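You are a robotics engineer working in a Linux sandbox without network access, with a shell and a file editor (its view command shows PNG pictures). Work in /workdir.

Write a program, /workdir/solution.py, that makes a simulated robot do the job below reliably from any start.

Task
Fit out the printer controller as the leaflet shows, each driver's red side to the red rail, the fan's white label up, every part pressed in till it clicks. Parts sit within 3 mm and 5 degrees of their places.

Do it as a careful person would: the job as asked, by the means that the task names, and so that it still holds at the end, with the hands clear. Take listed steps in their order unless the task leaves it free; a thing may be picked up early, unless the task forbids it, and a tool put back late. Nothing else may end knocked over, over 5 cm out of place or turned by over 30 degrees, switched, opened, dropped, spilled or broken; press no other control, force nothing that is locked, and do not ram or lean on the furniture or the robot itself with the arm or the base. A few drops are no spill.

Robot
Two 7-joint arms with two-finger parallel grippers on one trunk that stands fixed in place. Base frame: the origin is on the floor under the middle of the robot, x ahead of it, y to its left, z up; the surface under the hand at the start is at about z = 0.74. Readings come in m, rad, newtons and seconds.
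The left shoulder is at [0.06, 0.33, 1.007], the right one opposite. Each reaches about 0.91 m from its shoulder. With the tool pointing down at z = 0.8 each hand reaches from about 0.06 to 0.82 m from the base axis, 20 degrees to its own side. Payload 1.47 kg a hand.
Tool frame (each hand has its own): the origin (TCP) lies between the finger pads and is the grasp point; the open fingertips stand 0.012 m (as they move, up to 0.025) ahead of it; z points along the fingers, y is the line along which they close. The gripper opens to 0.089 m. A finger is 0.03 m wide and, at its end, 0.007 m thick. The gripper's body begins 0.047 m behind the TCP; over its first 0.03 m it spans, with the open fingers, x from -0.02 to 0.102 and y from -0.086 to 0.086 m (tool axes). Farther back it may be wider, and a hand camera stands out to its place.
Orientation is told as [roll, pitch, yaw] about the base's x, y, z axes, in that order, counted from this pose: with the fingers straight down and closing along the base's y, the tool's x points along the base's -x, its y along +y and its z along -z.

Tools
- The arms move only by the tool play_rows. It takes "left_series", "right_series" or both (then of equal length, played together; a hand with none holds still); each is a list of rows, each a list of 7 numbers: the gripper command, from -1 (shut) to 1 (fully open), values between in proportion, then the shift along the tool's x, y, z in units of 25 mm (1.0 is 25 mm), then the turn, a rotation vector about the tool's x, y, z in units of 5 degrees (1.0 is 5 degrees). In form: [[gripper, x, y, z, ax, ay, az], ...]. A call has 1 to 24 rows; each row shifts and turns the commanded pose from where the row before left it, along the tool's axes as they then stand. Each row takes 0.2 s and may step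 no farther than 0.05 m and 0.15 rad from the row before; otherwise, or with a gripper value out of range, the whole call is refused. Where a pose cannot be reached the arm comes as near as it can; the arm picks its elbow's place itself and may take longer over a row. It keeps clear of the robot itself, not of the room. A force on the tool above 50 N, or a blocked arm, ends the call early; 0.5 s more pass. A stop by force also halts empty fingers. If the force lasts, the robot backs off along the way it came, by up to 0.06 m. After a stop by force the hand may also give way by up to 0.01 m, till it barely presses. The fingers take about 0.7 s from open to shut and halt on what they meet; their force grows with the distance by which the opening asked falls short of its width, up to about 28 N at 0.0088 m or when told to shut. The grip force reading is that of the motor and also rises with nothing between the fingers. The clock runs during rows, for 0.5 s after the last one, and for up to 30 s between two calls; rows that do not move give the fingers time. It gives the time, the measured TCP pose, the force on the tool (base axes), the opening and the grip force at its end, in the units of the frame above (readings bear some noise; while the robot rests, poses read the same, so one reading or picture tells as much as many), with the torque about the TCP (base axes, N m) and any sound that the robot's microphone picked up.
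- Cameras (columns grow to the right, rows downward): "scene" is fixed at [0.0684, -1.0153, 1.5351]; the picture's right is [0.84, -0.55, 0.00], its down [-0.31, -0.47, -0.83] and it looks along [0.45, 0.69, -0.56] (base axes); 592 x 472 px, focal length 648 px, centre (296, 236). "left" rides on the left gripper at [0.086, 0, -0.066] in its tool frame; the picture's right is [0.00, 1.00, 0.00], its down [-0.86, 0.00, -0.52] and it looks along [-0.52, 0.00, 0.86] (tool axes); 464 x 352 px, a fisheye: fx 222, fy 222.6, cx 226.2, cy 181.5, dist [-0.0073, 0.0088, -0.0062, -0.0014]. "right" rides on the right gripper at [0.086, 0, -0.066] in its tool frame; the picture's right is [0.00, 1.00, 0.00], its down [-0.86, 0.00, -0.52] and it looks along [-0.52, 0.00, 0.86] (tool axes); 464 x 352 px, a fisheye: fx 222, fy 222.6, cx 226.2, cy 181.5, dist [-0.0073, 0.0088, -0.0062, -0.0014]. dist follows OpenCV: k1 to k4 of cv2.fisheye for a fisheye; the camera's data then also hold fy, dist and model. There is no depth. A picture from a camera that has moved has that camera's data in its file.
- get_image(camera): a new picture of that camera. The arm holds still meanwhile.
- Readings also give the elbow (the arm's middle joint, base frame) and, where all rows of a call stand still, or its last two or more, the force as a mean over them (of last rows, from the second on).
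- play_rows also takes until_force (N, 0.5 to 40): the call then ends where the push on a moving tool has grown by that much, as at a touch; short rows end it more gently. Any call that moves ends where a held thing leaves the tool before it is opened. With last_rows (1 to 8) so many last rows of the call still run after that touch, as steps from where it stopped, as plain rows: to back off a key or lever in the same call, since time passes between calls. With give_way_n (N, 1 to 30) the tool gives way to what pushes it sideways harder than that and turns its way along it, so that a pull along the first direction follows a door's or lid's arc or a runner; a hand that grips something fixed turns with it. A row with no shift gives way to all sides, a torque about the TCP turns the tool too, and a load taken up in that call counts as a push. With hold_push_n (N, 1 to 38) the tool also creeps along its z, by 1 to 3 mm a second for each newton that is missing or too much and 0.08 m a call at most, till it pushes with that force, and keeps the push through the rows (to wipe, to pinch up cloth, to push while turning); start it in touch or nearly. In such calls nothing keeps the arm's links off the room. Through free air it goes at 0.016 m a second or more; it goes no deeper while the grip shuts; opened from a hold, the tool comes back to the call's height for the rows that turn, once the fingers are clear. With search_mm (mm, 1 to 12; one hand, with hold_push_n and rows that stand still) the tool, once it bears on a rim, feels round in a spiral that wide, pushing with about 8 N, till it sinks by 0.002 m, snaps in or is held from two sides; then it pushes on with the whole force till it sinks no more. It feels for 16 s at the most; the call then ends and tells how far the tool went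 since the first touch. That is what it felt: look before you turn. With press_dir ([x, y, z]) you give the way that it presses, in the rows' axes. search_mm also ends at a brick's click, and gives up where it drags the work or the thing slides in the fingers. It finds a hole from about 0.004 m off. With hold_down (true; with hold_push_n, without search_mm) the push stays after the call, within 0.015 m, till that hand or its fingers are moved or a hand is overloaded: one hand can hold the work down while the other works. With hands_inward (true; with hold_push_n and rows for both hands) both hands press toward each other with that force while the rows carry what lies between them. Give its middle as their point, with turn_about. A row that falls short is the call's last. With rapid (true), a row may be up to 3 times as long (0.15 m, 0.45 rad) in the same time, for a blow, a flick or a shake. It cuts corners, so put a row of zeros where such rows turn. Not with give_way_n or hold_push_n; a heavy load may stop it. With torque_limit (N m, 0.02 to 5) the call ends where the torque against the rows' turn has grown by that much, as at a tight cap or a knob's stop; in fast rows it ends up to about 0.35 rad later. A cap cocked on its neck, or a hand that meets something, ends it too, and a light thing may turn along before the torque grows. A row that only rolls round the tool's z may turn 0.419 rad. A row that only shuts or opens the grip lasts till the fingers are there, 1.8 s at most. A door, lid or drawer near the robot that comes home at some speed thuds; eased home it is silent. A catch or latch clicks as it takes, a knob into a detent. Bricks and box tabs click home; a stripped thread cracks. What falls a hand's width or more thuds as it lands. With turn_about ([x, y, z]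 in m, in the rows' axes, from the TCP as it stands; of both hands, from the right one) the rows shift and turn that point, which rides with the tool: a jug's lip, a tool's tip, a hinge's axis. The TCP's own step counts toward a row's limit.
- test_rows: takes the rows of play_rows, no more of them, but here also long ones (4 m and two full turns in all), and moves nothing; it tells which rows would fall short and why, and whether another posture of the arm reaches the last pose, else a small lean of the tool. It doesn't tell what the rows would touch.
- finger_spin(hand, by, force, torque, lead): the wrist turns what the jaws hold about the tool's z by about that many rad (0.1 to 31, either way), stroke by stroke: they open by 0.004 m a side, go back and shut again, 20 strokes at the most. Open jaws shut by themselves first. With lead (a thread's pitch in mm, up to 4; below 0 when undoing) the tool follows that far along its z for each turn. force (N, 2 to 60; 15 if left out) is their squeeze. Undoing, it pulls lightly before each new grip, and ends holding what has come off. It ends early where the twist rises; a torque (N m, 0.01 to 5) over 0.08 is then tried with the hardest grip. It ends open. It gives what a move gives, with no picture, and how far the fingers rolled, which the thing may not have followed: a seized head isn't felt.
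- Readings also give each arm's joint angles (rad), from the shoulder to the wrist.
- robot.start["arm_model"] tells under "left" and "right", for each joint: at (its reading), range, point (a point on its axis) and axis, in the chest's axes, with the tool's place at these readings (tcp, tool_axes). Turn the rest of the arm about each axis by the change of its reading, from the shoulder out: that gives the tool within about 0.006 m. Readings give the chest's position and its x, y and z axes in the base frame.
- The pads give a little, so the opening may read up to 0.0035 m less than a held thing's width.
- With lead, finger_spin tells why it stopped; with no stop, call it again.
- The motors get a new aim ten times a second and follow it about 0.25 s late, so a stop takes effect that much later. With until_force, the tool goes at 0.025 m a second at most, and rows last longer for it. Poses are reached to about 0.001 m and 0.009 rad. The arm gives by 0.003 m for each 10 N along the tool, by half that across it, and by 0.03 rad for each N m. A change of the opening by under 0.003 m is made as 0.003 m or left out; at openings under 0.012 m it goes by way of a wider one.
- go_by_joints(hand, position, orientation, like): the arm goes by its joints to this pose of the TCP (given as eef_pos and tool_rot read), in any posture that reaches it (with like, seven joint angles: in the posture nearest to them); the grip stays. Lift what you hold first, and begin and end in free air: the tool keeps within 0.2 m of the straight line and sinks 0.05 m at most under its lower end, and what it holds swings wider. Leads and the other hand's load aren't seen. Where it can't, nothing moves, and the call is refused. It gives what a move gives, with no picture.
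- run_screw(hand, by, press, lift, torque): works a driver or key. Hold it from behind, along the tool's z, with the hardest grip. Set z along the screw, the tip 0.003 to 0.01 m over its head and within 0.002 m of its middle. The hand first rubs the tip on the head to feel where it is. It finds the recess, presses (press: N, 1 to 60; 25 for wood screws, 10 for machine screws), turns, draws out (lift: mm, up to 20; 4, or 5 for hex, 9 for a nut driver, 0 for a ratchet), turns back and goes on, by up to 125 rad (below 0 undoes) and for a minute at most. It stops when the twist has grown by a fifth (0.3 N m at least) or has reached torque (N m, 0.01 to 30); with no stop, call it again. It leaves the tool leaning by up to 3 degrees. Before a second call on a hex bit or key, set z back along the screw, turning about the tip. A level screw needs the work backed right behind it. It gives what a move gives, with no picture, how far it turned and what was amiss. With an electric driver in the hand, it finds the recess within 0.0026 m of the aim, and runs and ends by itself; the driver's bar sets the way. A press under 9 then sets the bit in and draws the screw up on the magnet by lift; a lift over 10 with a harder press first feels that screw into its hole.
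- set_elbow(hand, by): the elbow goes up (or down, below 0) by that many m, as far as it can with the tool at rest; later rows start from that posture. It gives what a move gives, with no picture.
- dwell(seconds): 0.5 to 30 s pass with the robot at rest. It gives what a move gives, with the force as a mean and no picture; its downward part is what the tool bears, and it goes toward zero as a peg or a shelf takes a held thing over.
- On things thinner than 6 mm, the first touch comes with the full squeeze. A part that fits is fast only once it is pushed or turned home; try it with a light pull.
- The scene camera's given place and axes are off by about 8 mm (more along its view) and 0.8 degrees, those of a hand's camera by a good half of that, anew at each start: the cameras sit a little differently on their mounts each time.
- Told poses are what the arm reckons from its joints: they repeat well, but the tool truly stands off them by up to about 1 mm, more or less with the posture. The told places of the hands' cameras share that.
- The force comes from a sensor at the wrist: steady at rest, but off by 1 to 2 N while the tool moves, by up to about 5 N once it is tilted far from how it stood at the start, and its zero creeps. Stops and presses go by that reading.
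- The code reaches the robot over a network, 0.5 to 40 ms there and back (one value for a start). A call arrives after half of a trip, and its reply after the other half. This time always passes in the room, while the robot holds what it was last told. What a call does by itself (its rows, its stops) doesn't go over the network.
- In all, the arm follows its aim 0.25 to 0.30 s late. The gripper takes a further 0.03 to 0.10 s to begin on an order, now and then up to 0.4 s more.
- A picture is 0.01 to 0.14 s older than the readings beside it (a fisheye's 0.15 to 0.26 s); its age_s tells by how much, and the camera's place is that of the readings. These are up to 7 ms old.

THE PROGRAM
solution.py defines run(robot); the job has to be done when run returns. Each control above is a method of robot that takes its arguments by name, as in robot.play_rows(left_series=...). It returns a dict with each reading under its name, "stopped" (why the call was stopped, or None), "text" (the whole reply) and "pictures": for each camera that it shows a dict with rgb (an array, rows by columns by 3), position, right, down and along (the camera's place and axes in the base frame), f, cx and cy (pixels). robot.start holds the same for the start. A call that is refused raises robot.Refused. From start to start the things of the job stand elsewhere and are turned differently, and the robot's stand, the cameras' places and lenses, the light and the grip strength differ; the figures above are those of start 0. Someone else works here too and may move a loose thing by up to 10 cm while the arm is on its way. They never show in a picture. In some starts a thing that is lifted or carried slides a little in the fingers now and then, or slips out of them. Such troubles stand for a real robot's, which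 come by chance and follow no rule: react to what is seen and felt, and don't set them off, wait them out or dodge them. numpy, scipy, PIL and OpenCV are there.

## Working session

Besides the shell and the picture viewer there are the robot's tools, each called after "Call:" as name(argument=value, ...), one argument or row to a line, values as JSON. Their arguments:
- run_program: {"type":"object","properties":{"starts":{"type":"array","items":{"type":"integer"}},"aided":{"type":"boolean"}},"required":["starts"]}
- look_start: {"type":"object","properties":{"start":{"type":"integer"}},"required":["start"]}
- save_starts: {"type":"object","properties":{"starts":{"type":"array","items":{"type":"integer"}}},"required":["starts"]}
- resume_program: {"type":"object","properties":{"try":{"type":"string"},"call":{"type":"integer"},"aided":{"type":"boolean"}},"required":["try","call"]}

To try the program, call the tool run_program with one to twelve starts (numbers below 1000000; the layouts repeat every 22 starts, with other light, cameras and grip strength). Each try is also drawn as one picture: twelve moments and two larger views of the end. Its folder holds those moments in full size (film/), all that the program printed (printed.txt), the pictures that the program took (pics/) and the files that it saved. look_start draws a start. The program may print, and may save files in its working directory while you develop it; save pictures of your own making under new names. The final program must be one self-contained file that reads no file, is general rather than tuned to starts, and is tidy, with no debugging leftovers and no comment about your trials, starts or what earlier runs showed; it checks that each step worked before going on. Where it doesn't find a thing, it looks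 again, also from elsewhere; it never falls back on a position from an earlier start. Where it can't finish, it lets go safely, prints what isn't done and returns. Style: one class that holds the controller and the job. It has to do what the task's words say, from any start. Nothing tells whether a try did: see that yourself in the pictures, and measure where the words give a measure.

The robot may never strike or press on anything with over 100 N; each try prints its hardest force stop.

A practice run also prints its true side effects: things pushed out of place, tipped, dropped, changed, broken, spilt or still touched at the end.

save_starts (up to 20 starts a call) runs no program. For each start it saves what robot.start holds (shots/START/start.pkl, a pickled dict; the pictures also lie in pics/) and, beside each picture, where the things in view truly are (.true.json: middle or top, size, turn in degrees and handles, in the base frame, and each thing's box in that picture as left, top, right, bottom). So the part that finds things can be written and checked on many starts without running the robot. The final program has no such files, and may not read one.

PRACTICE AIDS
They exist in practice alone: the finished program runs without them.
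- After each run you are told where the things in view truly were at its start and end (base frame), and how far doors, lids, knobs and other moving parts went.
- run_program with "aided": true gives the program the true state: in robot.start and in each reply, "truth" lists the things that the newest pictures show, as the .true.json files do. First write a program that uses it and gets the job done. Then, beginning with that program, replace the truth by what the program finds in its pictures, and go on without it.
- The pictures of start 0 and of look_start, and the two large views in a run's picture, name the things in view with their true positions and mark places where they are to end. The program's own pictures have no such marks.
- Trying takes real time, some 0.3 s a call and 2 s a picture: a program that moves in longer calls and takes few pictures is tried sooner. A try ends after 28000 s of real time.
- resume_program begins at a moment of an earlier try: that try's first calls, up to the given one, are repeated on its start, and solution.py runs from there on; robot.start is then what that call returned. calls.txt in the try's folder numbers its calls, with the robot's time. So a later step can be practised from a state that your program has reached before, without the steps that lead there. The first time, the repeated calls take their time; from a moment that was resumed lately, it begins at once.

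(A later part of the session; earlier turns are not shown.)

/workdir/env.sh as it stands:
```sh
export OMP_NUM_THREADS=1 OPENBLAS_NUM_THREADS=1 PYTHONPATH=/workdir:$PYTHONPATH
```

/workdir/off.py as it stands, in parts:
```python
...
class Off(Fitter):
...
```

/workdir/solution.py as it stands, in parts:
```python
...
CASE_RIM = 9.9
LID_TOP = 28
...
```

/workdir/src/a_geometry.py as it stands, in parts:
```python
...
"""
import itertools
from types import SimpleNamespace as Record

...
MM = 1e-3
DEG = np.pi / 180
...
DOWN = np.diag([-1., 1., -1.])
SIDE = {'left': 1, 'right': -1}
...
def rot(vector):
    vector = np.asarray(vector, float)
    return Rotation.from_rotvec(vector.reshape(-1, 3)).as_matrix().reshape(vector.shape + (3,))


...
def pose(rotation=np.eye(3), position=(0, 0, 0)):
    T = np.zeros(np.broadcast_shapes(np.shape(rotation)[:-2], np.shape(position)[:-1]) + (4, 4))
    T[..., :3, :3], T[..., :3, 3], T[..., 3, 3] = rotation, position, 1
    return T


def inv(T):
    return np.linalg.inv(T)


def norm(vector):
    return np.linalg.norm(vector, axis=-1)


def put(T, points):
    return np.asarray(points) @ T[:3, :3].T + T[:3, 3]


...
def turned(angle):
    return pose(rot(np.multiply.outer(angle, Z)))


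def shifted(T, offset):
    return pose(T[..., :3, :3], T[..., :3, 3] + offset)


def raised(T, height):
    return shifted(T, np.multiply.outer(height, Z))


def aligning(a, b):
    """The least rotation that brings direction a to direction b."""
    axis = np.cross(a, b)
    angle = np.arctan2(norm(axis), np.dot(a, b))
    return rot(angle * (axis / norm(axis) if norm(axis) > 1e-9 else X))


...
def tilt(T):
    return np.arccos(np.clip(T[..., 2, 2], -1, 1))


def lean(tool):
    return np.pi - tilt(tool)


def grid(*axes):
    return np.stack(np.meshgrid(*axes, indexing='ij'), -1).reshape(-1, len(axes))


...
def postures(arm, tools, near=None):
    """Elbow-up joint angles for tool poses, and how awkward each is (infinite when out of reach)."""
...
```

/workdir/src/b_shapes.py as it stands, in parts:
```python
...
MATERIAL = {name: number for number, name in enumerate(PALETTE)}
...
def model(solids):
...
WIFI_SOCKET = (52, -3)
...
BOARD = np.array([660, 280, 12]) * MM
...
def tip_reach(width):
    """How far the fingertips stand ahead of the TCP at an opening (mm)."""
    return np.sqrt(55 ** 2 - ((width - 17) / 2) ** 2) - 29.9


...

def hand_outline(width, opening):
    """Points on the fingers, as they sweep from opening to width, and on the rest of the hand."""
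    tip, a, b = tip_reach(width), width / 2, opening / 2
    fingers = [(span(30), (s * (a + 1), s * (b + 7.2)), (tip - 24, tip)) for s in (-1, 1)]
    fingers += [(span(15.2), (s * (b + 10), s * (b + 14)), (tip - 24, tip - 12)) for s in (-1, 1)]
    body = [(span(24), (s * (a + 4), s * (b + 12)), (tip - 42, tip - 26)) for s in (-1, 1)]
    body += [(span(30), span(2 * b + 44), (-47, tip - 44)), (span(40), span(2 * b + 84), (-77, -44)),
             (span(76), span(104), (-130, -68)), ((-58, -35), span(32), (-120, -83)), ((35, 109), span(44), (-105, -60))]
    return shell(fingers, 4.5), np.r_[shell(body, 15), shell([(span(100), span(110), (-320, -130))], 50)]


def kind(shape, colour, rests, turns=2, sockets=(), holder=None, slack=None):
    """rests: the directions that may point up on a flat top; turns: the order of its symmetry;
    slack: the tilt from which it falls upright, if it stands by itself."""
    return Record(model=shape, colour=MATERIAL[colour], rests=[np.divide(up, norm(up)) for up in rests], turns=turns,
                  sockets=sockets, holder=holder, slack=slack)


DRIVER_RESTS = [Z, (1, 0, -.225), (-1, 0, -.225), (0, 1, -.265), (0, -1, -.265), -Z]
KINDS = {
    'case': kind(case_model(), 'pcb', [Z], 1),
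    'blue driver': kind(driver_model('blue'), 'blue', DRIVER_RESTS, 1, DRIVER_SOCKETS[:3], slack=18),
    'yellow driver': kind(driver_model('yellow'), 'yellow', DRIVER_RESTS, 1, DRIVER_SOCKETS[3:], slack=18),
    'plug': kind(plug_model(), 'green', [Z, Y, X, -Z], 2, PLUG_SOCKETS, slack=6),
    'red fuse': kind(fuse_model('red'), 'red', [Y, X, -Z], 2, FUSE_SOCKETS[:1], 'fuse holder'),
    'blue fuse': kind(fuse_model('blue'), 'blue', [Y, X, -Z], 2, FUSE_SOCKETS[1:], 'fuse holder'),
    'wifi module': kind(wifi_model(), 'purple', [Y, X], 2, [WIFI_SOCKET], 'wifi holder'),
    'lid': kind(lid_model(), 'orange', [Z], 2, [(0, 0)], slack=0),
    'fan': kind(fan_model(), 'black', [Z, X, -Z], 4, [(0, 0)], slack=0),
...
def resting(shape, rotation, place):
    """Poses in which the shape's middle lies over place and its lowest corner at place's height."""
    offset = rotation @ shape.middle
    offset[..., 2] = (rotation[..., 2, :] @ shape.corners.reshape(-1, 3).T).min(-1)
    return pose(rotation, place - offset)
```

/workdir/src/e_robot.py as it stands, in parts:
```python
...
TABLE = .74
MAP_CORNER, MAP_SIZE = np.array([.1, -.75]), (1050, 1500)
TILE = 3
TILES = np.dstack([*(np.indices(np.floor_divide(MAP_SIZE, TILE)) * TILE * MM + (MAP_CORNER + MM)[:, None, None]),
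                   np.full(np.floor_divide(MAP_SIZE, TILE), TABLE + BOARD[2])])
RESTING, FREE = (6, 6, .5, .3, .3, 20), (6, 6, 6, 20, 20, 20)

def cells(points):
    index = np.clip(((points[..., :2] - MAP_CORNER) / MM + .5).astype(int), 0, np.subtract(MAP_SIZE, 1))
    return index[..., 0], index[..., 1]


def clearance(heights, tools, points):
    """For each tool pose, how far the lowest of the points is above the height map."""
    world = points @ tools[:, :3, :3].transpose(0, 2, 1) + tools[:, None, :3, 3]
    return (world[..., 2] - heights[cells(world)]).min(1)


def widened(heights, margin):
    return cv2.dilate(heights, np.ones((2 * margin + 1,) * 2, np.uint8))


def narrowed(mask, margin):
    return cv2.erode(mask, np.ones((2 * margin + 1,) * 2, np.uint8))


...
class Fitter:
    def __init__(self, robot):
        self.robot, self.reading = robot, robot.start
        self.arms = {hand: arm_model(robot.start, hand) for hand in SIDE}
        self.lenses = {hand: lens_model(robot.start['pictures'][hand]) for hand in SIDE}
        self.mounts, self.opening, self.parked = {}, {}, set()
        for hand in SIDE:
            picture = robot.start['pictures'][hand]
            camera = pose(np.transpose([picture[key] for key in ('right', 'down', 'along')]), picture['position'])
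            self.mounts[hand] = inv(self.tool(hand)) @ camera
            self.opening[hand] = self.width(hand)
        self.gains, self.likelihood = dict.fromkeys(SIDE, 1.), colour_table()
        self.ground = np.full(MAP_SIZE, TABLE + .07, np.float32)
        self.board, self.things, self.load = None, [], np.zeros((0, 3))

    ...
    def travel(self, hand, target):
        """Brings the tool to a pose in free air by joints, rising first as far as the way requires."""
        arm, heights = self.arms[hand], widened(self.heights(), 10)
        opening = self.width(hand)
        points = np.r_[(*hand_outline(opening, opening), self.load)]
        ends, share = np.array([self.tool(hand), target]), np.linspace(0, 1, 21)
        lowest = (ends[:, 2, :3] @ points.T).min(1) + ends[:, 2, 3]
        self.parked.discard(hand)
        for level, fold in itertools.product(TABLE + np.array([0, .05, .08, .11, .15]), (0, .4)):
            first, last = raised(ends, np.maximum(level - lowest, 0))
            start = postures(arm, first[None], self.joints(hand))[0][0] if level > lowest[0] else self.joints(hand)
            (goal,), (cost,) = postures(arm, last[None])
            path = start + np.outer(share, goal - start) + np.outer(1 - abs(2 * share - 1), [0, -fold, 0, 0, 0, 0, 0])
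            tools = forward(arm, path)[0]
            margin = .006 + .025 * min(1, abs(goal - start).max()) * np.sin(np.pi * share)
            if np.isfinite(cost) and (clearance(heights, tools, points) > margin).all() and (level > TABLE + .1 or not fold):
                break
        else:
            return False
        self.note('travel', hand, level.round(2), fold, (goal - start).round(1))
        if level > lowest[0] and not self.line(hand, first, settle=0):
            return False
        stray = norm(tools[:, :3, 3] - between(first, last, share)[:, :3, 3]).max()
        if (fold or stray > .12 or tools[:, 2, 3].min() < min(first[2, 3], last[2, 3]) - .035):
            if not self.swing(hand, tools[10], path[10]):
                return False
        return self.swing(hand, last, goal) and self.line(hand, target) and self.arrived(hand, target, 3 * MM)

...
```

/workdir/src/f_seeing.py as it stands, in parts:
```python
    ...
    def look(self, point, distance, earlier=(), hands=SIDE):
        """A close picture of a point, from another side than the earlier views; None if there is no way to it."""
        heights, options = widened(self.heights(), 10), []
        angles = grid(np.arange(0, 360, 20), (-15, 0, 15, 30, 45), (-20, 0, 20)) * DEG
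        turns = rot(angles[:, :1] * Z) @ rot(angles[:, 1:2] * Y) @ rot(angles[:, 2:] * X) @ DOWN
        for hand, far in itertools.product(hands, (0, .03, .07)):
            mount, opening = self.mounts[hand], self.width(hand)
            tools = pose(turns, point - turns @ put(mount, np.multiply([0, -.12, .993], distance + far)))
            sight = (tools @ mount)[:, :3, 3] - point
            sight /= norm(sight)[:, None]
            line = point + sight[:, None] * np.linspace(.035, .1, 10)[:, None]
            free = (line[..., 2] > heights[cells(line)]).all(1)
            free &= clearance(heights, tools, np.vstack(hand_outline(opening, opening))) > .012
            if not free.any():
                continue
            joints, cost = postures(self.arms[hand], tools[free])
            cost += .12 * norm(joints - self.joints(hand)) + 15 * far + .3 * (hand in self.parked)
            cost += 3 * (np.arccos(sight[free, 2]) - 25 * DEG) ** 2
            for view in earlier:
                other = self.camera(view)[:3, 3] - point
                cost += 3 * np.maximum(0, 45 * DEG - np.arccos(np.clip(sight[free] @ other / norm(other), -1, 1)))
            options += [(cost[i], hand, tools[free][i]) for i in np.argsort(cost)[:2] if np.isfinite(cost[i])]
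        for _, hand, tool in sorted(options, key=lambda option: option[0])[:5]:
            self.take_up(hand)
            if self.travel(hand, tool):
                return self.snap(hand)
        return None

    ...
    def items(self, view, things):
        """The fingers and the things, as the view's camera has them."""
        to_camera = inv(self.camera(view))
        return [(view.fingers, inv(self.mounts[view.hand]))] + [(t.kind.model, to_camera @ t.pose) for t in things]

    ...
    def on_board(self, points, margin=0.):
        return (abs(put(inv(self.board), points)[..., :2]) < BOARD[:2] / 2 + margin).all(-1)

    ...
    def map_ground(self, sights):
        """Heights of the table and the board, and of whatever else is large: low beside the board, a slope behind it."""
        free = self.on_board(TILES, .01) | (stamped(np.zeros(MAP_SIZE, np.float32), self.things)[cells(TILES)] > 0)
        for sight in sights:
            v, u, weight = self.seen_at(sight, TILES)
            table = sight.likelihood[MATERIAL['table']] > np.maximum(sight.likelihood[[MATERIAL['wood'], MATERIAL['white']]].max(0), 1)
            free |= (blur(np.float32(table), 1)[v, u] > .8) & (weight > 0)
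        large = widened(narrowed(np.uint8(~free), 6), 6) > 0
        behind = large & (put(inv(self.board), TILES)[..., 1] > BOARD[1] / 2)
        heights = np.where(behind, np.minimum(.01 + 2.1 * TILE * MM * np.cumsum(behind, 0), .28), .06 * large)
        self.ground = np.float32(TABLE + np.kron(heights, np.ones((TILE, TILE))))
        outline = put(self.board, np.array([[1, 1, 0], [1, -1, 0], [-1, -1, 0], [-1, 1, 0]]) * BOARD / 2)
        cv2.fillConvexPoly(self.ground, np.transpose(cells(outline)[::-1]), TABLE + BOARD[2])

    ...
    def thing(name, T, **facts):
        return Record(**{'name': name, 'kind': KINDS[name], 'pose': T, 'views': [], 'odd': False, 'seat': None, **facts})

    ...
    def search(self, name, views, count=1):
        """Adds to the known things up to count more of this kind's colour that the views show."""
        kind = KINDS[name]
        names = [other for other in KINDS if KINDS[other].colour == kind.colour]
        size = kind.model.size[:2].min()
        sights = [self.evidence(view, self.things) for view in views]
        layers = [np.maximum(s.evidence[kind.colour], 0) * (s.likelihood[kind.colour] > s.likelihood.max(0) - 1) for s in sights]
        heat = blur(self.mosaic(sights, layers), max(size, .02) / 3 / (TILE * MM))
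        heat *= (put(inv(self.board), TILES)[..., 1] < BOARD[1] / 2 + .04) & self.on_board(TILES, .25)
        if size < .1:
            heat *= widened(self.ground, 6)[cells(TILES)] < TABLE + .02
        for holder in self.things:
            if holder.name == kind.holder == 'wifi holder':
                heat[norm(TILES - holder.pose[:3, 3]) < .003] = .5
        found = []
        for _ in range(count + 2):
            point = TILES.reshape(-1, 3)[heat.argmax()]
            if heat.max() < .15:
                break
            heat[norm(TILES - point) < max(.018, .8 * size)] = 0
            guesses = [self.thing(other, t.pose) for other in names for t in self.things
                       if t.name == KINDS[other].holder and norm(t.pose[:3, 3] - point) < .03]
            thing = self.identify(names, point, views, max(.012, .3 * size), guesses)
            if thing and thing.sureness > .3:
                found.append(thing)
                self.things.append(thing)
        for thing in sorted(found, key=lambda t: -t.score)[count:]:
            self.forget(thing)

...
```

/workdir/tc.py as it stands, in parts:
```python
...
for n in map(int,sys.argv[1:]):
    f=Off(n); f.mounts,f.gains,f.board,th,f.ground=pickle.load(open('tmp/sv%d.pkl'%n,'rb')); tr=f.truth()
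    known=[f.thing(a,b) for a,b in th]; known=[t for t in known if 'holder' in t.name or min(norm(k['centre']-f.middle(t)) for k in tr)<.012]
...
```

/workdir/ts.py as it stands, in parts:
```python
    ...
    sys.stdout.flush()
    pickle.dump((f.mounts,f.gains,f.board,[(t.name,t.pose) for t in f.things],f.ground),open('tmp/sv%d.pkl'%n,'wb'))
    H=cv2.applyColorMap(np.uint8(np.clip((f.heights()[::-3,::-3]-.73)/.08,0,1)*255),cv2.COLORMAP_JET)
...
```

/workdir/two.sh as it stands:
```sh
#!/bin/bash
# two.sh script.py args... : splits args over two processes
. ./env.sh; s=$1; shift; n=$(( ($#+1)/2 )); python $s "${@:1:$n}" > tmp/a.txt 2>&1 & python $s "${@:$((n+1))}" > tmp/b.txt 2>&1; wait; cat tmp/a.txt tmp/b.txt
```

```bash
cd /workdir && . ./env.sh && cat > src/d_grasps.py <<'E'


# ---------------------------------------------------------------- grasps

def pad_contact(face):
    """For each place of a pad's tip over a depth raster of 0.5 mm: the level it meets and the area (mm2) it touches."""
    level = cv2.dilate(face, np.ones((73, 61), np.uint8), anchor=(30, 72))
    area = np.zeros_like(face)
    for height in np.unique(face)[1:]:
        touched = cv2.boxFilter(np.float32(face > height - .35), -1, (61, 73), anchor=(30, 72), normalize=False,
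                                borderType=cv2.BORDER_CONSTANT)
        area[level == height] = touched[level == height] / 4
    near = np.ones((5, 5), np.uint8)
    return level, cv2.erode(area, near) * (cv2.dilate(level, near) - cv2.erode(level, near) < .4)


def grasp_groups(shape):
    """The ways to pinch a shape that hold with an error of 1 mm, grouped by the tool's turn and the width."""
    low, high, middle = shape.corners[:, 0] / MM, shape.corners[:, 7] / MM, shape.middle / MM
    half = int(min(norm(shape.size) / MM / 2, 36)) + 14
    steps, groups = np.arange(-half, half + .1, .5), []
    for axis, closing in enumerate(np.eye(3)):
        others = [k for k in range(3) if k != axis]
        narrow = high[:, axis] - low[:, axis] < 80
        opening = max(high[narrow, axis].max() - low[narrow, axis].min() + 4.5, 12.5)
        for angle in np.arange(0, 360, 5) * DEG:
            along = rot(angle * closing) @ (Y if axis == 2 else -Z)
            across = np.cross(closing, along)
            raster = middle + steps[:, None, None] * along + steps[:, None] * across
            inside = np.all([(raster[..., k, None] >= low[:, k]) & (raster[..., k, None] <= high[:, k]) for k in others], 0)
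            (a, area_a), (b, area_b) = (pad_contact(np.float32(np.where(inside, side, -99).max(-1)))
                                        for side in (high[:, axis], -low[:, axis]))
            raster[..., axis] = (a - b) / 2
            depth = steps[inside.any((1, 2))].max() + 4
            keep = np.ix_(np.flatnonzero(steps < depth)[::2], np.flatnonzero(steps % 1.5 == 0))
            widths, areas, places = np.round(a + b)[keep], np.minimum(area_a, area_b)[keep], raster[keep]
            for rounded in np.unique(widths[(areas > 4) & (widths < 80)]):
                chosen = (widths == rounded) & (areas > 4)
                width = float((a + b)[keep][chosen].max())
                groups += [Record(turn=np.transpose([s * across, s * closing, along]), width=width, opening=opening,
                                  places=(places[chosen] - tip_reach(width) * along) * MM, cost=6 / areas[chosen] + 2 / width)
                           for s in (1, -1)]
    return groups
E
cat > src/g_planning.py <<'E'
    # ------------------------------------------------------------ planning

    def groups(self, kind):
        if kind.groups is None:
            kind.groups = grasp_groups(kind.model)
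        return kind.groups

    def obstacles(self, skip=None):
        heights = self.heights(skip)
        return Record(tight=widened(heights, 1), roomy=widened(heights, 4), coarse=widened(heights, 10))

    def room(self, kind, T, obstacles, most_lean):
        """For a thing at a pose, what each grasp of each group costs for its nearness to the obstacles."""
        costs = {}
        for number, group in enumerate(self.groups(kind)):
            turn = T[:3, :3] @ group.turn
            if lean(turn) > most_lean or abs(turn[2, 1]) > .5:
                continue
            tools, (fingers, body) = pose(turn, put(T, group.places)), hand_outline(group.width, group.opening)
            lowest = fingers[np.argsort(fingers @ turn[2])]
            cost = np.full(len(tools), np.inf)
            free = np.flatnonzero(clearance(obstacles.tight, tools, lowest[:12]) > 0)
            free = free[clearance(obstacles.tight, tools[free], lowest[:LOW_POINTS]) > 0]
            free = free[clearance(obstacles.coarse, tools[free], body[body @ turn[2] < .045]) > .004]
            if len(free):
                gap, wide_gap = (clearance(heights, tools[free], lowest[:LOW_POINTS]) for heights in (obstacles.tight, obstacles.roomy))
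                cost[free] = (.5 * np.exp(-gap / .0015) + .8 * (wide_gap < 0) + .3 * (lean(turn) / STEEPEST) ** 4
                              + 4 * turn[2, 1] ** 2)
                costs[number] = cost
        return costs

    def effort(self, tools):
        """For each hand and tool pose, how awkward it is to be there and a little above."""
        both = np.r_[tools, raised(tools, .06)]
        return np.array([postures(self.arms[hand], both)[1].reshape(2, -1).max(0) for hand in SIDE])

    def berth(self, kind, T, obstacles, most_lean=STEEPEST, **facts):
        """A pose in which a thing may be taken or left, with the costs of the grasps there."""
        room, groups = self.room(kind, T, obstacles, most_lean), self.groups(kind)
        tools = [T @ pose(groups[k].turn, groups[k].places[(cost + groups[k].cost).argmin()]) for k, cost in room.items()]
        effort = dict(zip(room, self.effort(np.array(tools)).T[..., None])) if room else {}
        return Record(**{'poses': T[None], 'room': room, 'effort': effort, 'value': np.full(1, np.inf), 'lands': None,
                         'toll': 0, 'base': None, **facts})

    def spots(self, kind, obstacles):
        """A free place on the table for each hand to set things down at."""
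        clear = np.uint8(self.table & (obstacles.tight[cells(TILES)] < TABLE + MM))
        margin = cv2.distanceTransform(clear, cv2.DIST_L2, 5)[::5, ::5] * TILE * MM - norm(kind.model.size[:2]) / 2
        places = TILES[::5, ::5] - BOARD[2] * Z
        merit = 3 * np.minimum(margin, .07) - 9 * (margin < .02)
        return [places.reshape(-1, 3)[(merit - norm(places - [.4, .24 * side, TABLE])).argmax()] for side in SIDE.values()]

    def spot_efforts(self, spot, obstacles):
        """The effort of each hand at a spot, by the tool's yaw and pitch."""
        angles = grid(YAWS, PITCHES)
        tools = pose(rot(angles[:, :1] * Z) @ rot(angles[:, 1:] * Y) @ DOWN, spot)
        fingers, body = hand_outline(18, 30)
        tools = shifted(tools, -tools[:, :3, 2] * tip_reach(18) * MM + np.outer(.003 + .015 * abs(np.sin(angles[:, 1])), Z))
        if tuple(spot) not in self.efforts:
            self.efforts[tuple(spot)] = self.effort(tools)
        blocked = clearance(widened(obstacles.coarse - (obstacles.coarse < TABLE + MM), 8), tools, body) < .004
        return np.where(blocked, np.inf, self.efforts[tuple(spot)]).reshape(2, len(YAWS), len(PITCHES))

    def table_berths(self, kind, obstacles):
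        """The thing's resting poses on the free spots, and the leaning poses from which it falls upright."""
        if kind.stances is None:
            stances = [(aligning(up, Z), 0) for up in kind.rests]
            stances += [(rot(s * angle * DEG * axis), angle / 40) for angle in range(6, (kind.slack or 0) + 1, 6)
                        for axis in (X, Y) for s in (-1, 1)]
            flat = Record(**dict.fromkeys(('tight', 'roomy', 'coarse'), np.zeros(MAP_SIZE, np.float32)))
            kind.stances = [(turn, toll, self.room(kind, resting(kind.model, turn, np.zeros(3)), flat, STEEPEST))
                            for turn, toll in stances]
        spots, berths = self.spots(kind, obstacles), []
        tables = np.array([self.spot_efforts(spot, obstacles) for spot in spots])
        for turn, toll, room in kind.stances:
            effort = {}
            for number in room:
                yaw, pitch, _ = Rotation.from_matrix(turn @ kind.groups[number].turn @ DOWN).as_euler('ZYX')
                column = tables[..., abs(PITCHES - pitch).argmin()]
                effort[number] = np.hstack(np.roll(column, -round(yaw / YAWS[1]), 2))
            poses = np.vstack([resting(kind.model, rot(np.outer(YAWS, Z)) @ turn, spot) for spot in spots])
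            berths.append(Record(poses=poses, room=room, effort=effort, value=np.full(len(poses), np.inf), toll=toll,
                                 lands=berths[0] if toll else None, base=None))
        return berths

    def holder_berths(self, thing, obstacles):
        berths = []
        for holder in self.things:
            taken = any(t is not thing and t is not holder and norm(self.middle(t) - self.middle(holder)) < .018 for t in self.things)
            if holder.name == thing.kind.holder and not taken:
                for T in holder.pose @ turned([0, np.pi]):
                    home = self.berth(thing.kind, raised(T, thing.kind.perch), obstacles, base=holder, toll=.3)
                    berths += [home, self.berth(thing.kind, raised(T, thing.kind.perch + .002), obstacles, base=holder, toll=.5, lands=home)]
        return berths

    def seat_berths(self, kind, base, seat, obstacles):
        berths = []
        for T in base.pose @ seat @ turned(np.arange(kind.turns) * 2 * np.pi / kind.turns):
            berth = self.berth(kind, T, obstacles, tilt(T) + DEG, base=base, value=np.zeros(1))
            for number, cost in berth.room.items():
                cost += 200 * norm(kind.groups[number].places[:, :2])
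            berths.append(berth)
        return berths

    def moves(self, kind, source, targets):
        """The cost from each pose of the source, for each target and group of grasps and for both hands."""
        for target in targets:
            value = (target.lands or target).value + target.toll + 1
            if np.isfinite(value.min()):
                for number in source.room.keys() & target.room.keys():
                    costs = source.room[number] + target.room[number] + kind.groups[number].cost
                    arrival = target.effort[number] + value
                    yield costs.min() + source.effort[number] + arrival.min(1, keepdims=True), target, number, costs, arrival

    def plan(self, thing, goal, earlier=None):
        """The first move of the cheapest chain that brings a thing to goal (base, seat), or without one to a free spot."""
        kind, obstacles = thing.kind, self.obstacles(thing)
        stops = self.table_berths(kind, obstacles)
        if goal:
            stops += self.holder_berths(thing, obstacles)
            seats = self.seat_berths(kind, *goal, obstacles)
            for _, stop in itertools.product(range(3), stops):
                if stop.lands is None:
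                    for total, *_ in self.moves(kind, stop, seats + stops):
                        stop.value = np.minimum(stop.value, total.min(0))
            stops = [stop for stop in stops + seats if not (thing.odd and stop.base)]
        else:
            for stop in stops:
                stop.value[:] = 0
        options = []
        for total, target, number, costs, arrival in self.moves(kind, self.berth(kind, thing.pose, obstacles), stops):
            turn = thing.pose[:3, :3] @ kind.groups[number].turn
            for index, hand in enumerate(SIDE):
                cost = total[index, 0] + .2 * (hand in self.parked)
                cost += sum(hand == h and np.trace(turn @ failed.T) > 2.9 for h, failed in thing.failures)
                cost -= .5 * (earlier is not None and hand == earlier.hand and np.trace(turn @ earlier.turn.T) > 2.97)
                options.append((cost, hand, target, kind.groups[number], costs.argmin(), arrival[index].argmin(), turn))
        for cost, hand, target, group, place, which, turn in sorted(options, key=lambda option: option[0])[:40]:
            grasp, end = pose(group.turn, group.places[place]), target.poses[which]
            tools = np.array([thing.pose, end]) @ grasp
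            fingers, body = hand_outline(group.width, group.opening)
            if (np.isfinite(cost + self.effort(tools)[list(SIDE).index(hand)].sum())
                    and clearance(obstacles.coarse, tools, body).min() > .003):
                wide = clearance(obstacles.tight, tools, hand_outline(group.width, group.opening + 6)[0]) > -.0001
                return Record(hand=hand, grasp=grasp, turn=turn, width=group.width, openings=group.opening + 5 * wide, cost=cost,
                              gap=clearance(obstacles.tight, tools[:1], fingers)[0], end=end, base=target.base,
                              within=None if target.base is None else inv(target.base.pose) @ end,
                              lands=(target.lands or target).poses[which], seats=goal is not None and target.base is goal[0])
        return None

E
python - <<'E'
s=open('src/a_geometry.py').read()
s=s.replace("import itertools\n","import functools\nimport itertools\n")
open('src/a_geometry.py','w').write(s)
s=open('src/b_shapes.py').read()
s=s.replace("def hand_outline(width, opening):","@functools.lru_cache(None)\ndef hand_outline(width, opening):")
a=s.index("def kind("); b=s.index("DRIVER_RESTS")
s=s[:a]+'''def kind(shape, colour, rests, turns=2, sockets=(), slack=None, holder=None, perch=0.):
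    """rests: the directions that may point up on a flat top; turns: the order of its symmetry;
    slack: the tilt (degrees) from which it falls upright; perch: its height when it stands in its holder."""
    return Record(model=shape, colour=MATERIAL[colour], rests=[np.divide(up, norm(up)) for up in rests], turns=turns,
                  sockets=sockets, slack=slack, holder=holder, perch=perch * MM, groups=None, stances=None)


'''+s[b:]
s=s.replace("FUSE_SOCKETS[:1], 'fuse holder')","FUSE_SOCKETS[:1], holder='fuse holder', perch=2)").replace("FUSE_SOCKETS[1:], 'fuse holder')","FUSE_SOCKETS[1:], holder='fuse holder', perch=2)").replace("[WIFI_SOCKET], 'wifi holder')","[WIFI_SOCKET], holder='wifi holder', perch=1)").replace(", slack=0)",")")
open('src/b_shapes.py','w').write(s)
s=open('src/e_robot.py').read()
s=s.replace("RESTING, FREE =","STEEPEST, LOW_POINTS = 61 * DEG, 330\nYAWS, PITCHES = np.arange(0, 360, 15) * DEG, np.arange(-60, 61, 7.5) * DEG\nRESTING, FREE =")
s=s.replace("""    world = points @ tools[:, :3, :3].transpose(0, 2, 1) + tools[:, None, :3, 3]
    return (world[..., 2] - heights[cells(world)]).min(1)""","""    world = points @ tools[:, :3, :3].transpose(0, 2, 1) + tools[:, None, :3, 3]
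    return (world[..., 2] - heights[cells(world)]).min(1, initial=1)""")
s=s.replace("        self.board, self.things, self.load = None, [], np.zeros((0, 3))","        self.board = self.table = None\n        self.things, self.load, self.efforts = [], np.zeros((0, 3)), {}")
s=s.replace("        opening = self.width(hand)\n","        opening = round(self.width(hand))\n")
open('src/e_robot.py','w').write(s)
s=open('src/f_seeing.py').read()
s=s.replace("mount, opening = self.mounts[hand], self.width(hand)","mount, opening = self.mounts[hand], round(self.width(hand))")
s=s.replace("""        behind = large & (put(inv(self.board), TILES)[..., 1] > BOARD[1] / 2)
        heights = np.where(behind, np.minimum(.01 + 2.1 * TILE * MM * np.cumsum(behind, 0), .28), .06 * large)
""","""        depth = put(inv(self.board), TILES)[..., 1]
        behind = large & (depth > BOARD[1] / 2)
        heights = np.where(behind, np.minimum(.01 + 2.1 * TILE * MM * np.cumsum(behind, 0), .28), .06 * large * (depth > -.2))
        self.table = ~large
""")
s=s.replace("'odd': False, 'seat': None,","'odd': False, 'seat': None, 'failures': [],")
s=s.replace("            heat *= widened(self.ground, 6)[cells(TILES)] < TABLE + .02\n","            heat *= narrowed(np.uint8(self.table), 2)\n")
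s=s.replace("self.on_board(TILES, .25)","self.on_board(TILES, .2)")
open('src/f_seeing.py','w').write(s)
s=open('ts.py').read()
s=s.replace("f.things],f.ground)","f.things],f.ground,f.table)"); open('ts.py','w').write(s)
s=open('tc.py').read()
s=s.replace("th,f.ground=","th,f.ground,f.table="); open('tc.py','w').write(s)
E
python - <<'E'
from off import *
for k in ('blue driver','plug','red fuse','wifi module','lid','fan'):
    t=time.time(); g=grasp_groups(KINDS[k].model); print(k,len(g),sum(len(x.places) for x in g),sorted(set(round(x.width,1) for x in g)),sorted(set(x.opening for x in g)),'%.1fs'%(time.time()-t))
f,b=hand_outline(20,27); print(f.shape,b.shape)
E
./two.sh ts.py $(seq 110 121) | grep -v '^   case'
```

```text
blue driver 856 253934 [9.4, 10.7, 13.2, 13.9, 16.4, 18.8, 20.7, 22.3] [np.float64(20.9), np.float64(25.2), np.float64(26.8)] 0.7s
plug 652 248982 [7.8, 12.7, 13.8, 14.4, 17.3, 22.6] [np.float64(17.2), np.float64(21.8), np.float64(27.1)] 0.5s
red fuse 624 181126 [1.8, 4.8, 14.4, 18.8] [12.5, np.float64(23.3)] 0.4s
wifi module 682 258926 [1.8, 2.0, 5.2, 20.0, 24.4, 28.0] [12.5, np.float64(28.9), np.float64(32.5)] 0.7s
lid 566 903796 [28.0, 34.0, 44.0, 46.8] [np.float64(48.5), np.float64(51.3)] 1.7s
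fan 432 750206 [19.9, 40.0] [np.float64(24.4), np.float64(44.5)] 0.3s
(408, 3) (596, 3)
110 26s board [-0.86 -1.78] 0.0 [0.78 0.83 0.86] [0.91 0.92 0.93]
   MISSING ['wifi module']
111 25s board [-1.48  0.43] 0.2 [1.1  1.13 1.12] [1.05 1.08 1.04]
   MISSING ['red fuse', 'wifi module']
112 24s board [0.64 0.47] -0.2 [0.95 0.98 0.94] [1.14 1.14 1.12]
113 25s board [-0.45  0.57] 0.1 [0.9  0.95 0.9 ] [1.25 1.3  1.28]
114 26s board [ 1.05 -0.01] -0.0 [0.86 0.84 0.8 ] [0.83 0.85 0.83]
115 25s board [0.75 1.62] 0.1 [0.84 0.88 0.85] [1.07 1.12 1.13]
116 28s board [0.91 0.11] 0.5 [0.88 0.98 1.01] [0.87 0.98 1.05]
   MISSING ['wifi module']
117 25s board [ 0.53 -0.69] -0.1 [0.91 1.04 1.09] [1.06 1.13 1.21]
   MISSING ['yellow driver']
118 24s board [ 0.83 -0.69] 0.3 [0.99 1.07 1.11] [0.9  0.98 1.05]
   !! plug 7/2.0 t90 vs t179 at [ 284. -103.   11.]
119 26s board [ 0.11 -0.01] 0.0 [0.95 1.09 1.15] [1.11 1.14 1.2 ]
   MISSING ['wifi module']
120 26s board [ 0.53 -0.69] 0.1 [1.   1.07 1.04] [1.09 1.17 1.19]
   MISSING ['wifi module']
121 24s board [-0.17 -1.77] 0.1 [1.   0.98 0.95] [0.89 0.94 0.96]
```

```bash
cd /workdir && . ./env.sh && python - <<'E'
s=open('src/d_grasps.py').read()
s=s.replace("(areas > 4) & (widths < 80)]","(areas > 4) & (widths < 80) & (widths > (axis == 2) * (opening - 6))]")
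open('src/d_grasps.py','w').write(s)
s=open('src/g_planning.py').read()
s=s.replace("lowest[:LOW_POINTS]","fingers").replace("            lowest = fingers[np.argsort(fingers @ turn[2])]\n","").replace("lowest[:12]","fingers[np.argsort(fingers @ turn[2])[:16]]")
open('src/g_planning.py','w').write(s)
s=open('src/e_robot.py').read()
s=s.replace("STEEPEST, LOW_POINTS = 61 * DEG, 330","STEEPEST = 61 * DEG")
open('src/e_robot.py','w').write(s)
E
cat > tpl.py <<'E'
from off import *
def desc(f,t,m):
    a=(t.pose@m.grasp); b=m.end@m.grasp; e=lambda T:(Rotation.from_matrix(T[:3,:3]@DOWN).as_euler('ZYX')/DEG).round().astype(int)
    return '%s w%.0f %s>%s t%d gap%.1f %s c%.1f'%(m.hand[0],m.width,e(a),e(b)[:2],tilt(m.end)/DEG,m.gap*1e3,'SEAT' if m.seats else 'holder' if m.base else (m.end[:2,3]).round(2),m.cost)
for n in map(int,sys.argv[1:]):
    f=Off(n); f.mounts,f.gains,f.board,th,f.ground,f.table=pickle.load(open('tmp/sv%d.pkl'%n,'rb')); f.things=[f.thing(a,b) for a,b in th]
    get=lambda k:[t for t in f.things if t.name==k]
    if not get('wifi module'): f.things.append(f.thing('wifi module',raised(get('wifi holder')[0].pose,.001)))
    case=get('case')[0]; case.pose=pose(rot(np.arctan2(case.pose[1,0],case.pose[0,0])*Z),case.pose[:3,3]); print(n)
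    for name in list(KINDS)[1:9]:
        for t,(x,y) in zip(get(name),KINDS[name].sockets):
            base=get('lid')[0] if name=='fan' else case; goal=(base,pose(position=np.array([x,y,{'lid':CASE_RIM,'fan':LID_TOP}.get(name,0.5)])*MM)); o=[]
            for k in range(5):
                t0=time.time(); m=f.plan(t,goal)
                if m is None: o.append('NONE'); break
                o.append(desc(f,t,m)+' %.1fs'%(time.time()-t0)); t.pose=m.lands
                if m.seats: break
            print('  ',name,' | '.join(o),flush=True)
E
./two.sh tpl.py 115 116
```

```text
115
   blue driver l w21 [49 13  0]>[120  13] t102 gap5.8 [ 0.39 -0.25] c5.0 22.1s | l w14 [120  58   0]>[105 -39] t5 gap3.3 [0.39 0.24] c3.6 1.0s | l w14 [-75   0   0]>[-90   0] t0 gap13.1 SEAT c1.4 1.7s
   blue driver r w21 [-162   12    0]>[-60  12] t102 gap7.1 [ 0.39 -0.25] c5.1 1.0s | l w14 [120  58   0]>[105 -39] t5 gap3.3 [0.39 0.24] c3.6 1.0s | r w14 [-75   0   0]>[-90   0] t0 gap13.1 SEAT c1.4 1.7s
   blue driver r w21 [120 -28   0]>[-120   57] t18 gap1.8 [0.38 0.24] c4.2 1.0s | r w14 [-120    0    0]>[-90   0] t0 gap13.1 SEAT c1.4 1.6s
   yellow driver r w21 [166 -28   0]>[-120   57] t18 gap0.8 [0.38 0.24] c4.5 19.3s | r w14 [-120    0    0]>[-90   0] t0 gap13.1 SEAT c1.4 1.6s
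   yellow driver l w14 [-161   58    0]>[105 -39] t5 gap3.3 [0.39 0.24] c3.6 0.9s | r w14 [-75   0   0]>[-90   0] t0 gap13.1 SEAT c1.4 1.5s
   plug l w17 [104  55   0]>[105 -35] t0 gap3.7 [0.39 0.24] c3.3 10.1s | r w17 [-75   0   0]>[0 0] t0 gap14.3 SEAT c1.4 1.6s
   plug r w17 [-47  45   0]>[-105  -39] t6 gap3.2 [ 0.39 -0.24] c4.0 0.7s | r w13 [165   0   0]>[90  0] t0 gap14.3 SEAT c2.0 1.6s
   plug r w17 [-86  45   0]>[-105  -39] t6 gap6.0 [ 0.39 -0.24] c4.0 0.8s | r w13 [165   0   0]>[90  0] t0 gap14.3 SEAT c2.0 1.6s
   red fuse l w19 [-107   60    0]>[  0 -30] t0 gap0.5 holder c5.0 8.9s | l w5 [-90   0   0]>[-90   0] t0 gap5.9 SEAT c1.7 7.0s
   blue fuse r w19 [87 60  0]>[  0 -30] t0 gap0.5 holder c4.8 8.8s | l w19 [-180    0    0]>[0 0] t0 gap4.9 SEAT c1.5 7.0s
   wifi module l w24 [179   0   0]>[-180    0] t0 gap4.5 SEAT c1.6 9.3s
   lid l w47 [-152    2    0]>[-90   0] t0 gap33.3 SEAT c1.3 3.6s
   fan r w40 [71  0  0]>[-180    0] t0 gap15.2 SEAT c1.4 12.2s
116
   blue driver r w16 [172  20   0]>[-120   20] t104 gap6.0 [0.38 0.23] c5.2 22.6s | l w16 [-120  -35    0]>[105  58] t12 gap2.6 [ 0.34 -0.24] c3.8 1.2s | l w14 [15  0  0]>[157   0] t0 gap13.1 SEAT c1.4 1.8s
   blue driver r w14 [-75  58   0]>[105 -39] t6 gap3.3 [ 0.39 -0.24] c3.8 1.3s | l w14 [105   0   0]>[157   0] t0 gap13.1 SEAT c1.4 1.6s
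   blue driver r w14 [-87  58   0]>[-60 -39] t6 gap3.3 [ 0.39 -0.24] c3.7 1.0s | l w14 [120   0   0]>[157   0] t0 gap13.1 SEAT c1.4 1.7s
   yellow driver r w19 [-47  13   0]>[-120   13] t102 gap5.4 [0.39 0.25] c5.1 19.0s | r w14 [-120   58    0]>[-60 -39] t6 gap3.3 [ 0.39 -0.24] c3.6 0.9s | l w14 [120   0   0]>[157   0] t0 gap13.1 SEAT c1.4 1.5s
   yellow driver r w21 [-173  -28    0]>[-120   57] t18 gap1.8 [0.38 0.24] c4.2 0.9s | r w14 [-120    0    0]>[157   0] t0 gap13.1 SEAT c1.4 1.4s
   plug l w17 [149  55   0]>[105 -35] t0 gap3.7 [0.39 0.24] c3.2 10.1s | r w17 [-75   0   0]>[67  0] t0 gap14.3 SEAT c1.4 1.7s
   plug r w17 [-97  45   0]>[105 -39] t6 gap3.2 [ 0.39 -0.24] c3.9 0.8s | l w13 [-165    0    0]>[157   0] t0 gap14.3 SEAT c2.0 1.8s
   plug r w17 [-64  55   0]>[105 -35] t0 gap3.2 [ 0.39 -0.24] c3.9 0.5s | l w13 [-165    0    0]>[157   0] t0 gap14.3 SEAT c2.0 1.7s
   red fuse r w19 [-179   60    0]>[  0 -30] t0 gap0.5 holder c4.6 9.1s | l w5 [-90   0   0]>[157   0] t0 gap5.9 SEAT c1.6 7.3s
   blue fuse l w19 [-104   55    0]>[  0 -35] t0 gap0.4 holder c5.1 9.0s | l w5 [-90   0   0]>[157   0] t0 gap5.9 SEAT c1.6 7.2s
   wifi module l w24 [-180    0    0]>[-113    0] t0 gap5.5 SEAT c1.5 9.2s
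   lid l w47 [90  0  0]>[157   0] t0 gap35.0 SEAT c1.3 3.5s
   fan r w40 [177   0   0]>[-23   0] t0 gap15.2 SEAT c1.3 12.2s
```

```bash
cd /workdir && . ./env.sh && python - <<'E'
s=open('src/d_grasps.py').read()
s=s.replace("cost=6 / areas[chosen] + 2 / width)","cost=6 / areas[chosen] + (width < 4))")
open('src/d_grasps.py','w').write(s)
s=open('src/e_robot.py').read()
s=s.replace('''def widened(heights, margin):''','''def gaps(heights, places, points):
    """Like clearance, for one set of points moved to each of the places; without a map, above a height of 0."""
    if heights is None:
        return places[:, 2] + points[:, 2].min()
    rows, columns = cells(places)
    index = (rows * MAP_SIZE[1] + columns)[:, None] + np.rint(points[:, :2] / MM).astype(int) @ [MAP_SIZE[1], 1]
    return places[:, 2] + (np.float32(points[:, 2]) - heights.take(index, mode='clip')).min(1)


def widened(heights, margin):''')
open('src/e_robot.py','w').write(s)
s=open('src/g_planning.py').read()
a=s.index("            tools, (fingers, body) = pose(turn, put(T"); b=s.index("        return costs\n")
s=s[:a]+"""            places, (fingers, body) = put(T, group.places), (points @ turn.T for points in hand_outline(group.width, group.opening))
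            fingers, body = fingers[np.argsort(fingers[:, 2])[:280]], body[np.argsort(body[:, 2])[:300]]
            free = np.arange(len(places))
            for count in (8, 60):
                free = free[gaps(obstacles.tight, places[free], fingers[:count]) > 0]
            gap, wide_gap = (gaps(heights, places[free], fingers) for heights in (obstacles.tight, obstacles.roomy))
            body_gap = gaps(obstacles.coarse, places[free], body)
            cost = np.full(len(places), np.inf)
            cost[free] = np.where((gap > 0) & (body_gap > .004), .8 * (wide_gap < 0), np.inf)
            cost[free] += .5 * np.exp(-abs(gap) / .0015) + 1.5 * np.exp(-abs(body_gap) / .005)
            if np.isfinite(cost.min()):
                costs[number] = cost + .3 * (lean(turn) / STEEPEST) ** 4 + 4 * turn[2, 1] ** 2
"""+s[b:]
s=s.replace("flat = Record(**dict.fromkeys(('tight', 'roomy', 'coarse'), np.zeros(MAP_SIZE, np.float32)))","flat = Record(tight=None, roomy=None, coarse=None)")
s=s.replace("""                cost += 200 * norm(kind.groups[number].places[:, :2])
""","""                group = kind.groups[number]
                cost += 200 * norm(group.places[:, :2]) + (5 if kind.holder else .3) * abs(group.turn[0, 1])
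""")
open('src/g_planning.py','w').write(s)
E
./two.sh tpl.py 115 121
```

```text
115
   blue driver l w21 [49 13  0]>[120  13] t102 gap6.1 [ 0.39 -0.25] c4.8 1.7s | l w14 [120  58   0]>[-165  -33] t12 gap4.5 [0.39 0.24] c3.4 0.4s | l w14 [-165    0    0]>[90  0] t0 gap13.1 SEAT c1.3 0.5s
   blue driver r w21 [-162   17    0]>[-60  17] t102 gap6.9 [ 0.39 -0.25] c4.9 0.4s | l w14 [120  58   0]>[-165  -33] t12 gap4.5 [0.39 0.24] c3.4 0.4s | l w14 [-165    0    0]>[90  0] t0 gap14.1 SEAT c1.4 0.5s
   blue driver r w21 [120 -28   0]>[-120   57] t18 gap2.7 [0.38 0.24] c4.1 0.4s | r w14 [-120    0    0]>[-90   0] t0 gap14.1 SEAT c1.3 0.6s
   yellow driver r w14 [166   2   0]>[-60   2] t102 gap5.7 [ 0.39 -0.25] c4.8 1.6s | l w14 [120  58   0]>[-165  -33] t12 gap4.5 [0.39 0.24] c3.4 0.5s | r w14 [-165    0    0]>[90  0] t0 gap14.1 SEAT c1.4 0.6s
   yellow driver l w14 [-161   58    0]>[-165  -33] t12 gap4.6 [0.39 0.24] c3.4 0.5s | r w14 [-165    0    0]>[90  0] t0 gap14.1 SEAT c1.4 0.6s
   plug l w17 [104  50   0]>[105 -34] t6 gap4.5 [0.39 0.24] c3.3 0.9s | r w13 [-165    0    0]>[-90   0] t0 gap14.3 SEAT c1.3 0.4s
   plug r w17 [-47  50   0]>[-105  -34] t6 gap4.5 [ 0.39 -0.24] c3.9 0.3s | r w13 [165   0   0]>[-90   0] t0 gap15.3 SEAT c1.9 0.3s
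   plug r w17 [-86  45   0]>[-105  -39] t6 gap6.0 [ 0.39 -0.24] c4.7 0.3s | r w13 [165   0   0]>[-90   0] t0 gap15.3 SEAT c1.9 0.3s
   red fuse l w19 [-107   60    0]>[  0 -30] t0 gap0.5 holder c4.7 1.6s | l w5 [-90   0   0]>[-90   0] t0 gap6.9 SEAT c1.3 1.3s
   blue fuse r w19 [87 60  0]>[  0 -30] t0 gap0.5 holder c4.5 1.5s | l w5 [-90   0   0]>[-90   0] t0 gap6.9 SEAT c1.3 1.1s
   wifi module l w5 [89  0  0]>[-90   0] t0 gap7.5 SEAT c1.3 1.5s
   lid l w47 [-152    2    0]>[-90   0] t0 gap33.3 SEAT c1.2 2.1s
   fan r w40 [71  0  0]>[-180    0] t0 gap15.2 SEAT c1.3 1.1s
121
   blue driver r w14 [-122   58    0]>[  0 -33] t12 gap4.6 [0.44 0.24] c4.1 1.7s | l w14 [180   0   0]>[-90   0] t0 gap13.1 SEAT c1.7 0.5s
   blue driver r w14 [118  58   0]>[  0 -33] t12 gap5.4 [0.44 0.24] c5.2 0.4s | l w14 [180   0   0]>[-90   0] t0 gap14.1 SEAT c2.4 0.5s
   blue driver l w21 [-172   12    0]>[60 12] t102 gap7.3 [0.45 0.25] c7.2 0.4s | r w14 [-120   58    0]>[  0 -33] t12 gap4.5 [0.44 0.24] c5.6 0.4s | l w14 [180 -15   0]>[165 -15] t0 gap11.0 [0.45 0.24] c4.7 0.5s | l w14 [165 -15   0]>[165 -15] t0 gap11.0 [0.45 0.24] c4.7 0.6s | l w14 [165 -15   0]>[165 -15] t0 gap11.0 [0.45 0.24] c4.7 0.6s
   yellow driver NONE
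   yellow driver NONE
   plug r w23 [-14 -25   0]>[-150  -25] t89 gap3.2 [ 0.44 -0.26] c4.5 1.5s | l w17 [120  60   0]>[150 -30] t0 gap4.2 [0.45 0.15] c3.0 0.3s | l w13 [60  0  0]>[-90   0] t0 gap14.3 SEAT c1.3 0.4s
   plug r w17 [-159   30    0]>[-60  30] t89 gap4.7 [ 0.44 -0.26] c4.8 0.3s | l w17 [120  60   0]>[150 -30] t0 gap4.2 [0.45 0.15] c3.4 0.3s | l w13 [60  0  0]>[-90   0] t0 gap15.3 SEAT c1.6 0.3s
   plug r w17 [-174   60    0]>[120 -30] t0 gap4.2 [0.45 0.15] c3.5 0.3s | l w13 [30  0  0]>[-90   0] t0 gap15.3 SEAT c1.7 0.3s
   red fuse r w19 [-79  45   0]>[  0 -45] t0 gap0.6 holder c6.1 1.6s | l w5 [-90   0   0]>[-90   0] t0 gap6.9 SEAT c1.5 1.3s
   blue fuse r w19 [-170    0    0]>[-150    0] t89 gap1.4 [ 0.44 -0.26] c6.9 1.4s | l w19 [120  60   0]>[  0 -30] t0 gap0.5 holder c4.6 1.1s | l w5 [-90   0   0]>[-90   0] t0 gap6.9 SEAT c1.5 1.1s
   wifi module l w5 [-89   0   0]>[-90   0] t0 gap6.5 holder c4.1 1.5s | l w5 [-90   0   0]>[-90   0] t0 gap6.5 holder c4.1 1.0s | l w5 [-90   0   0]>[-90   0] t0 gap6.5 holder c4.1 1.0s | l w5 [-90   0   0]>[-90   0] t0 gap6.5 holder c4.1 1.0s | l w5 [-90   0   0]>[-90   0] t0 gap6.5 holder c4.1 0.9s
   lid l w47 [-45 -15   0]>[180 -15] t0 gap34.1 [0.49 0.38] c2.8 1.9s | l w47 [180   0   0]>[-90   0] t0 gap36.0 SEAT c1.5 0.2s
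   fan r w40 [-131   40    0]>[-120   40] t0 gap7.2 [0.46 0.35] c3.2 1.2s | l w40 [60  0  0]>[180   0] t0 gap14.9 SEAT c1.6 0.3s
```

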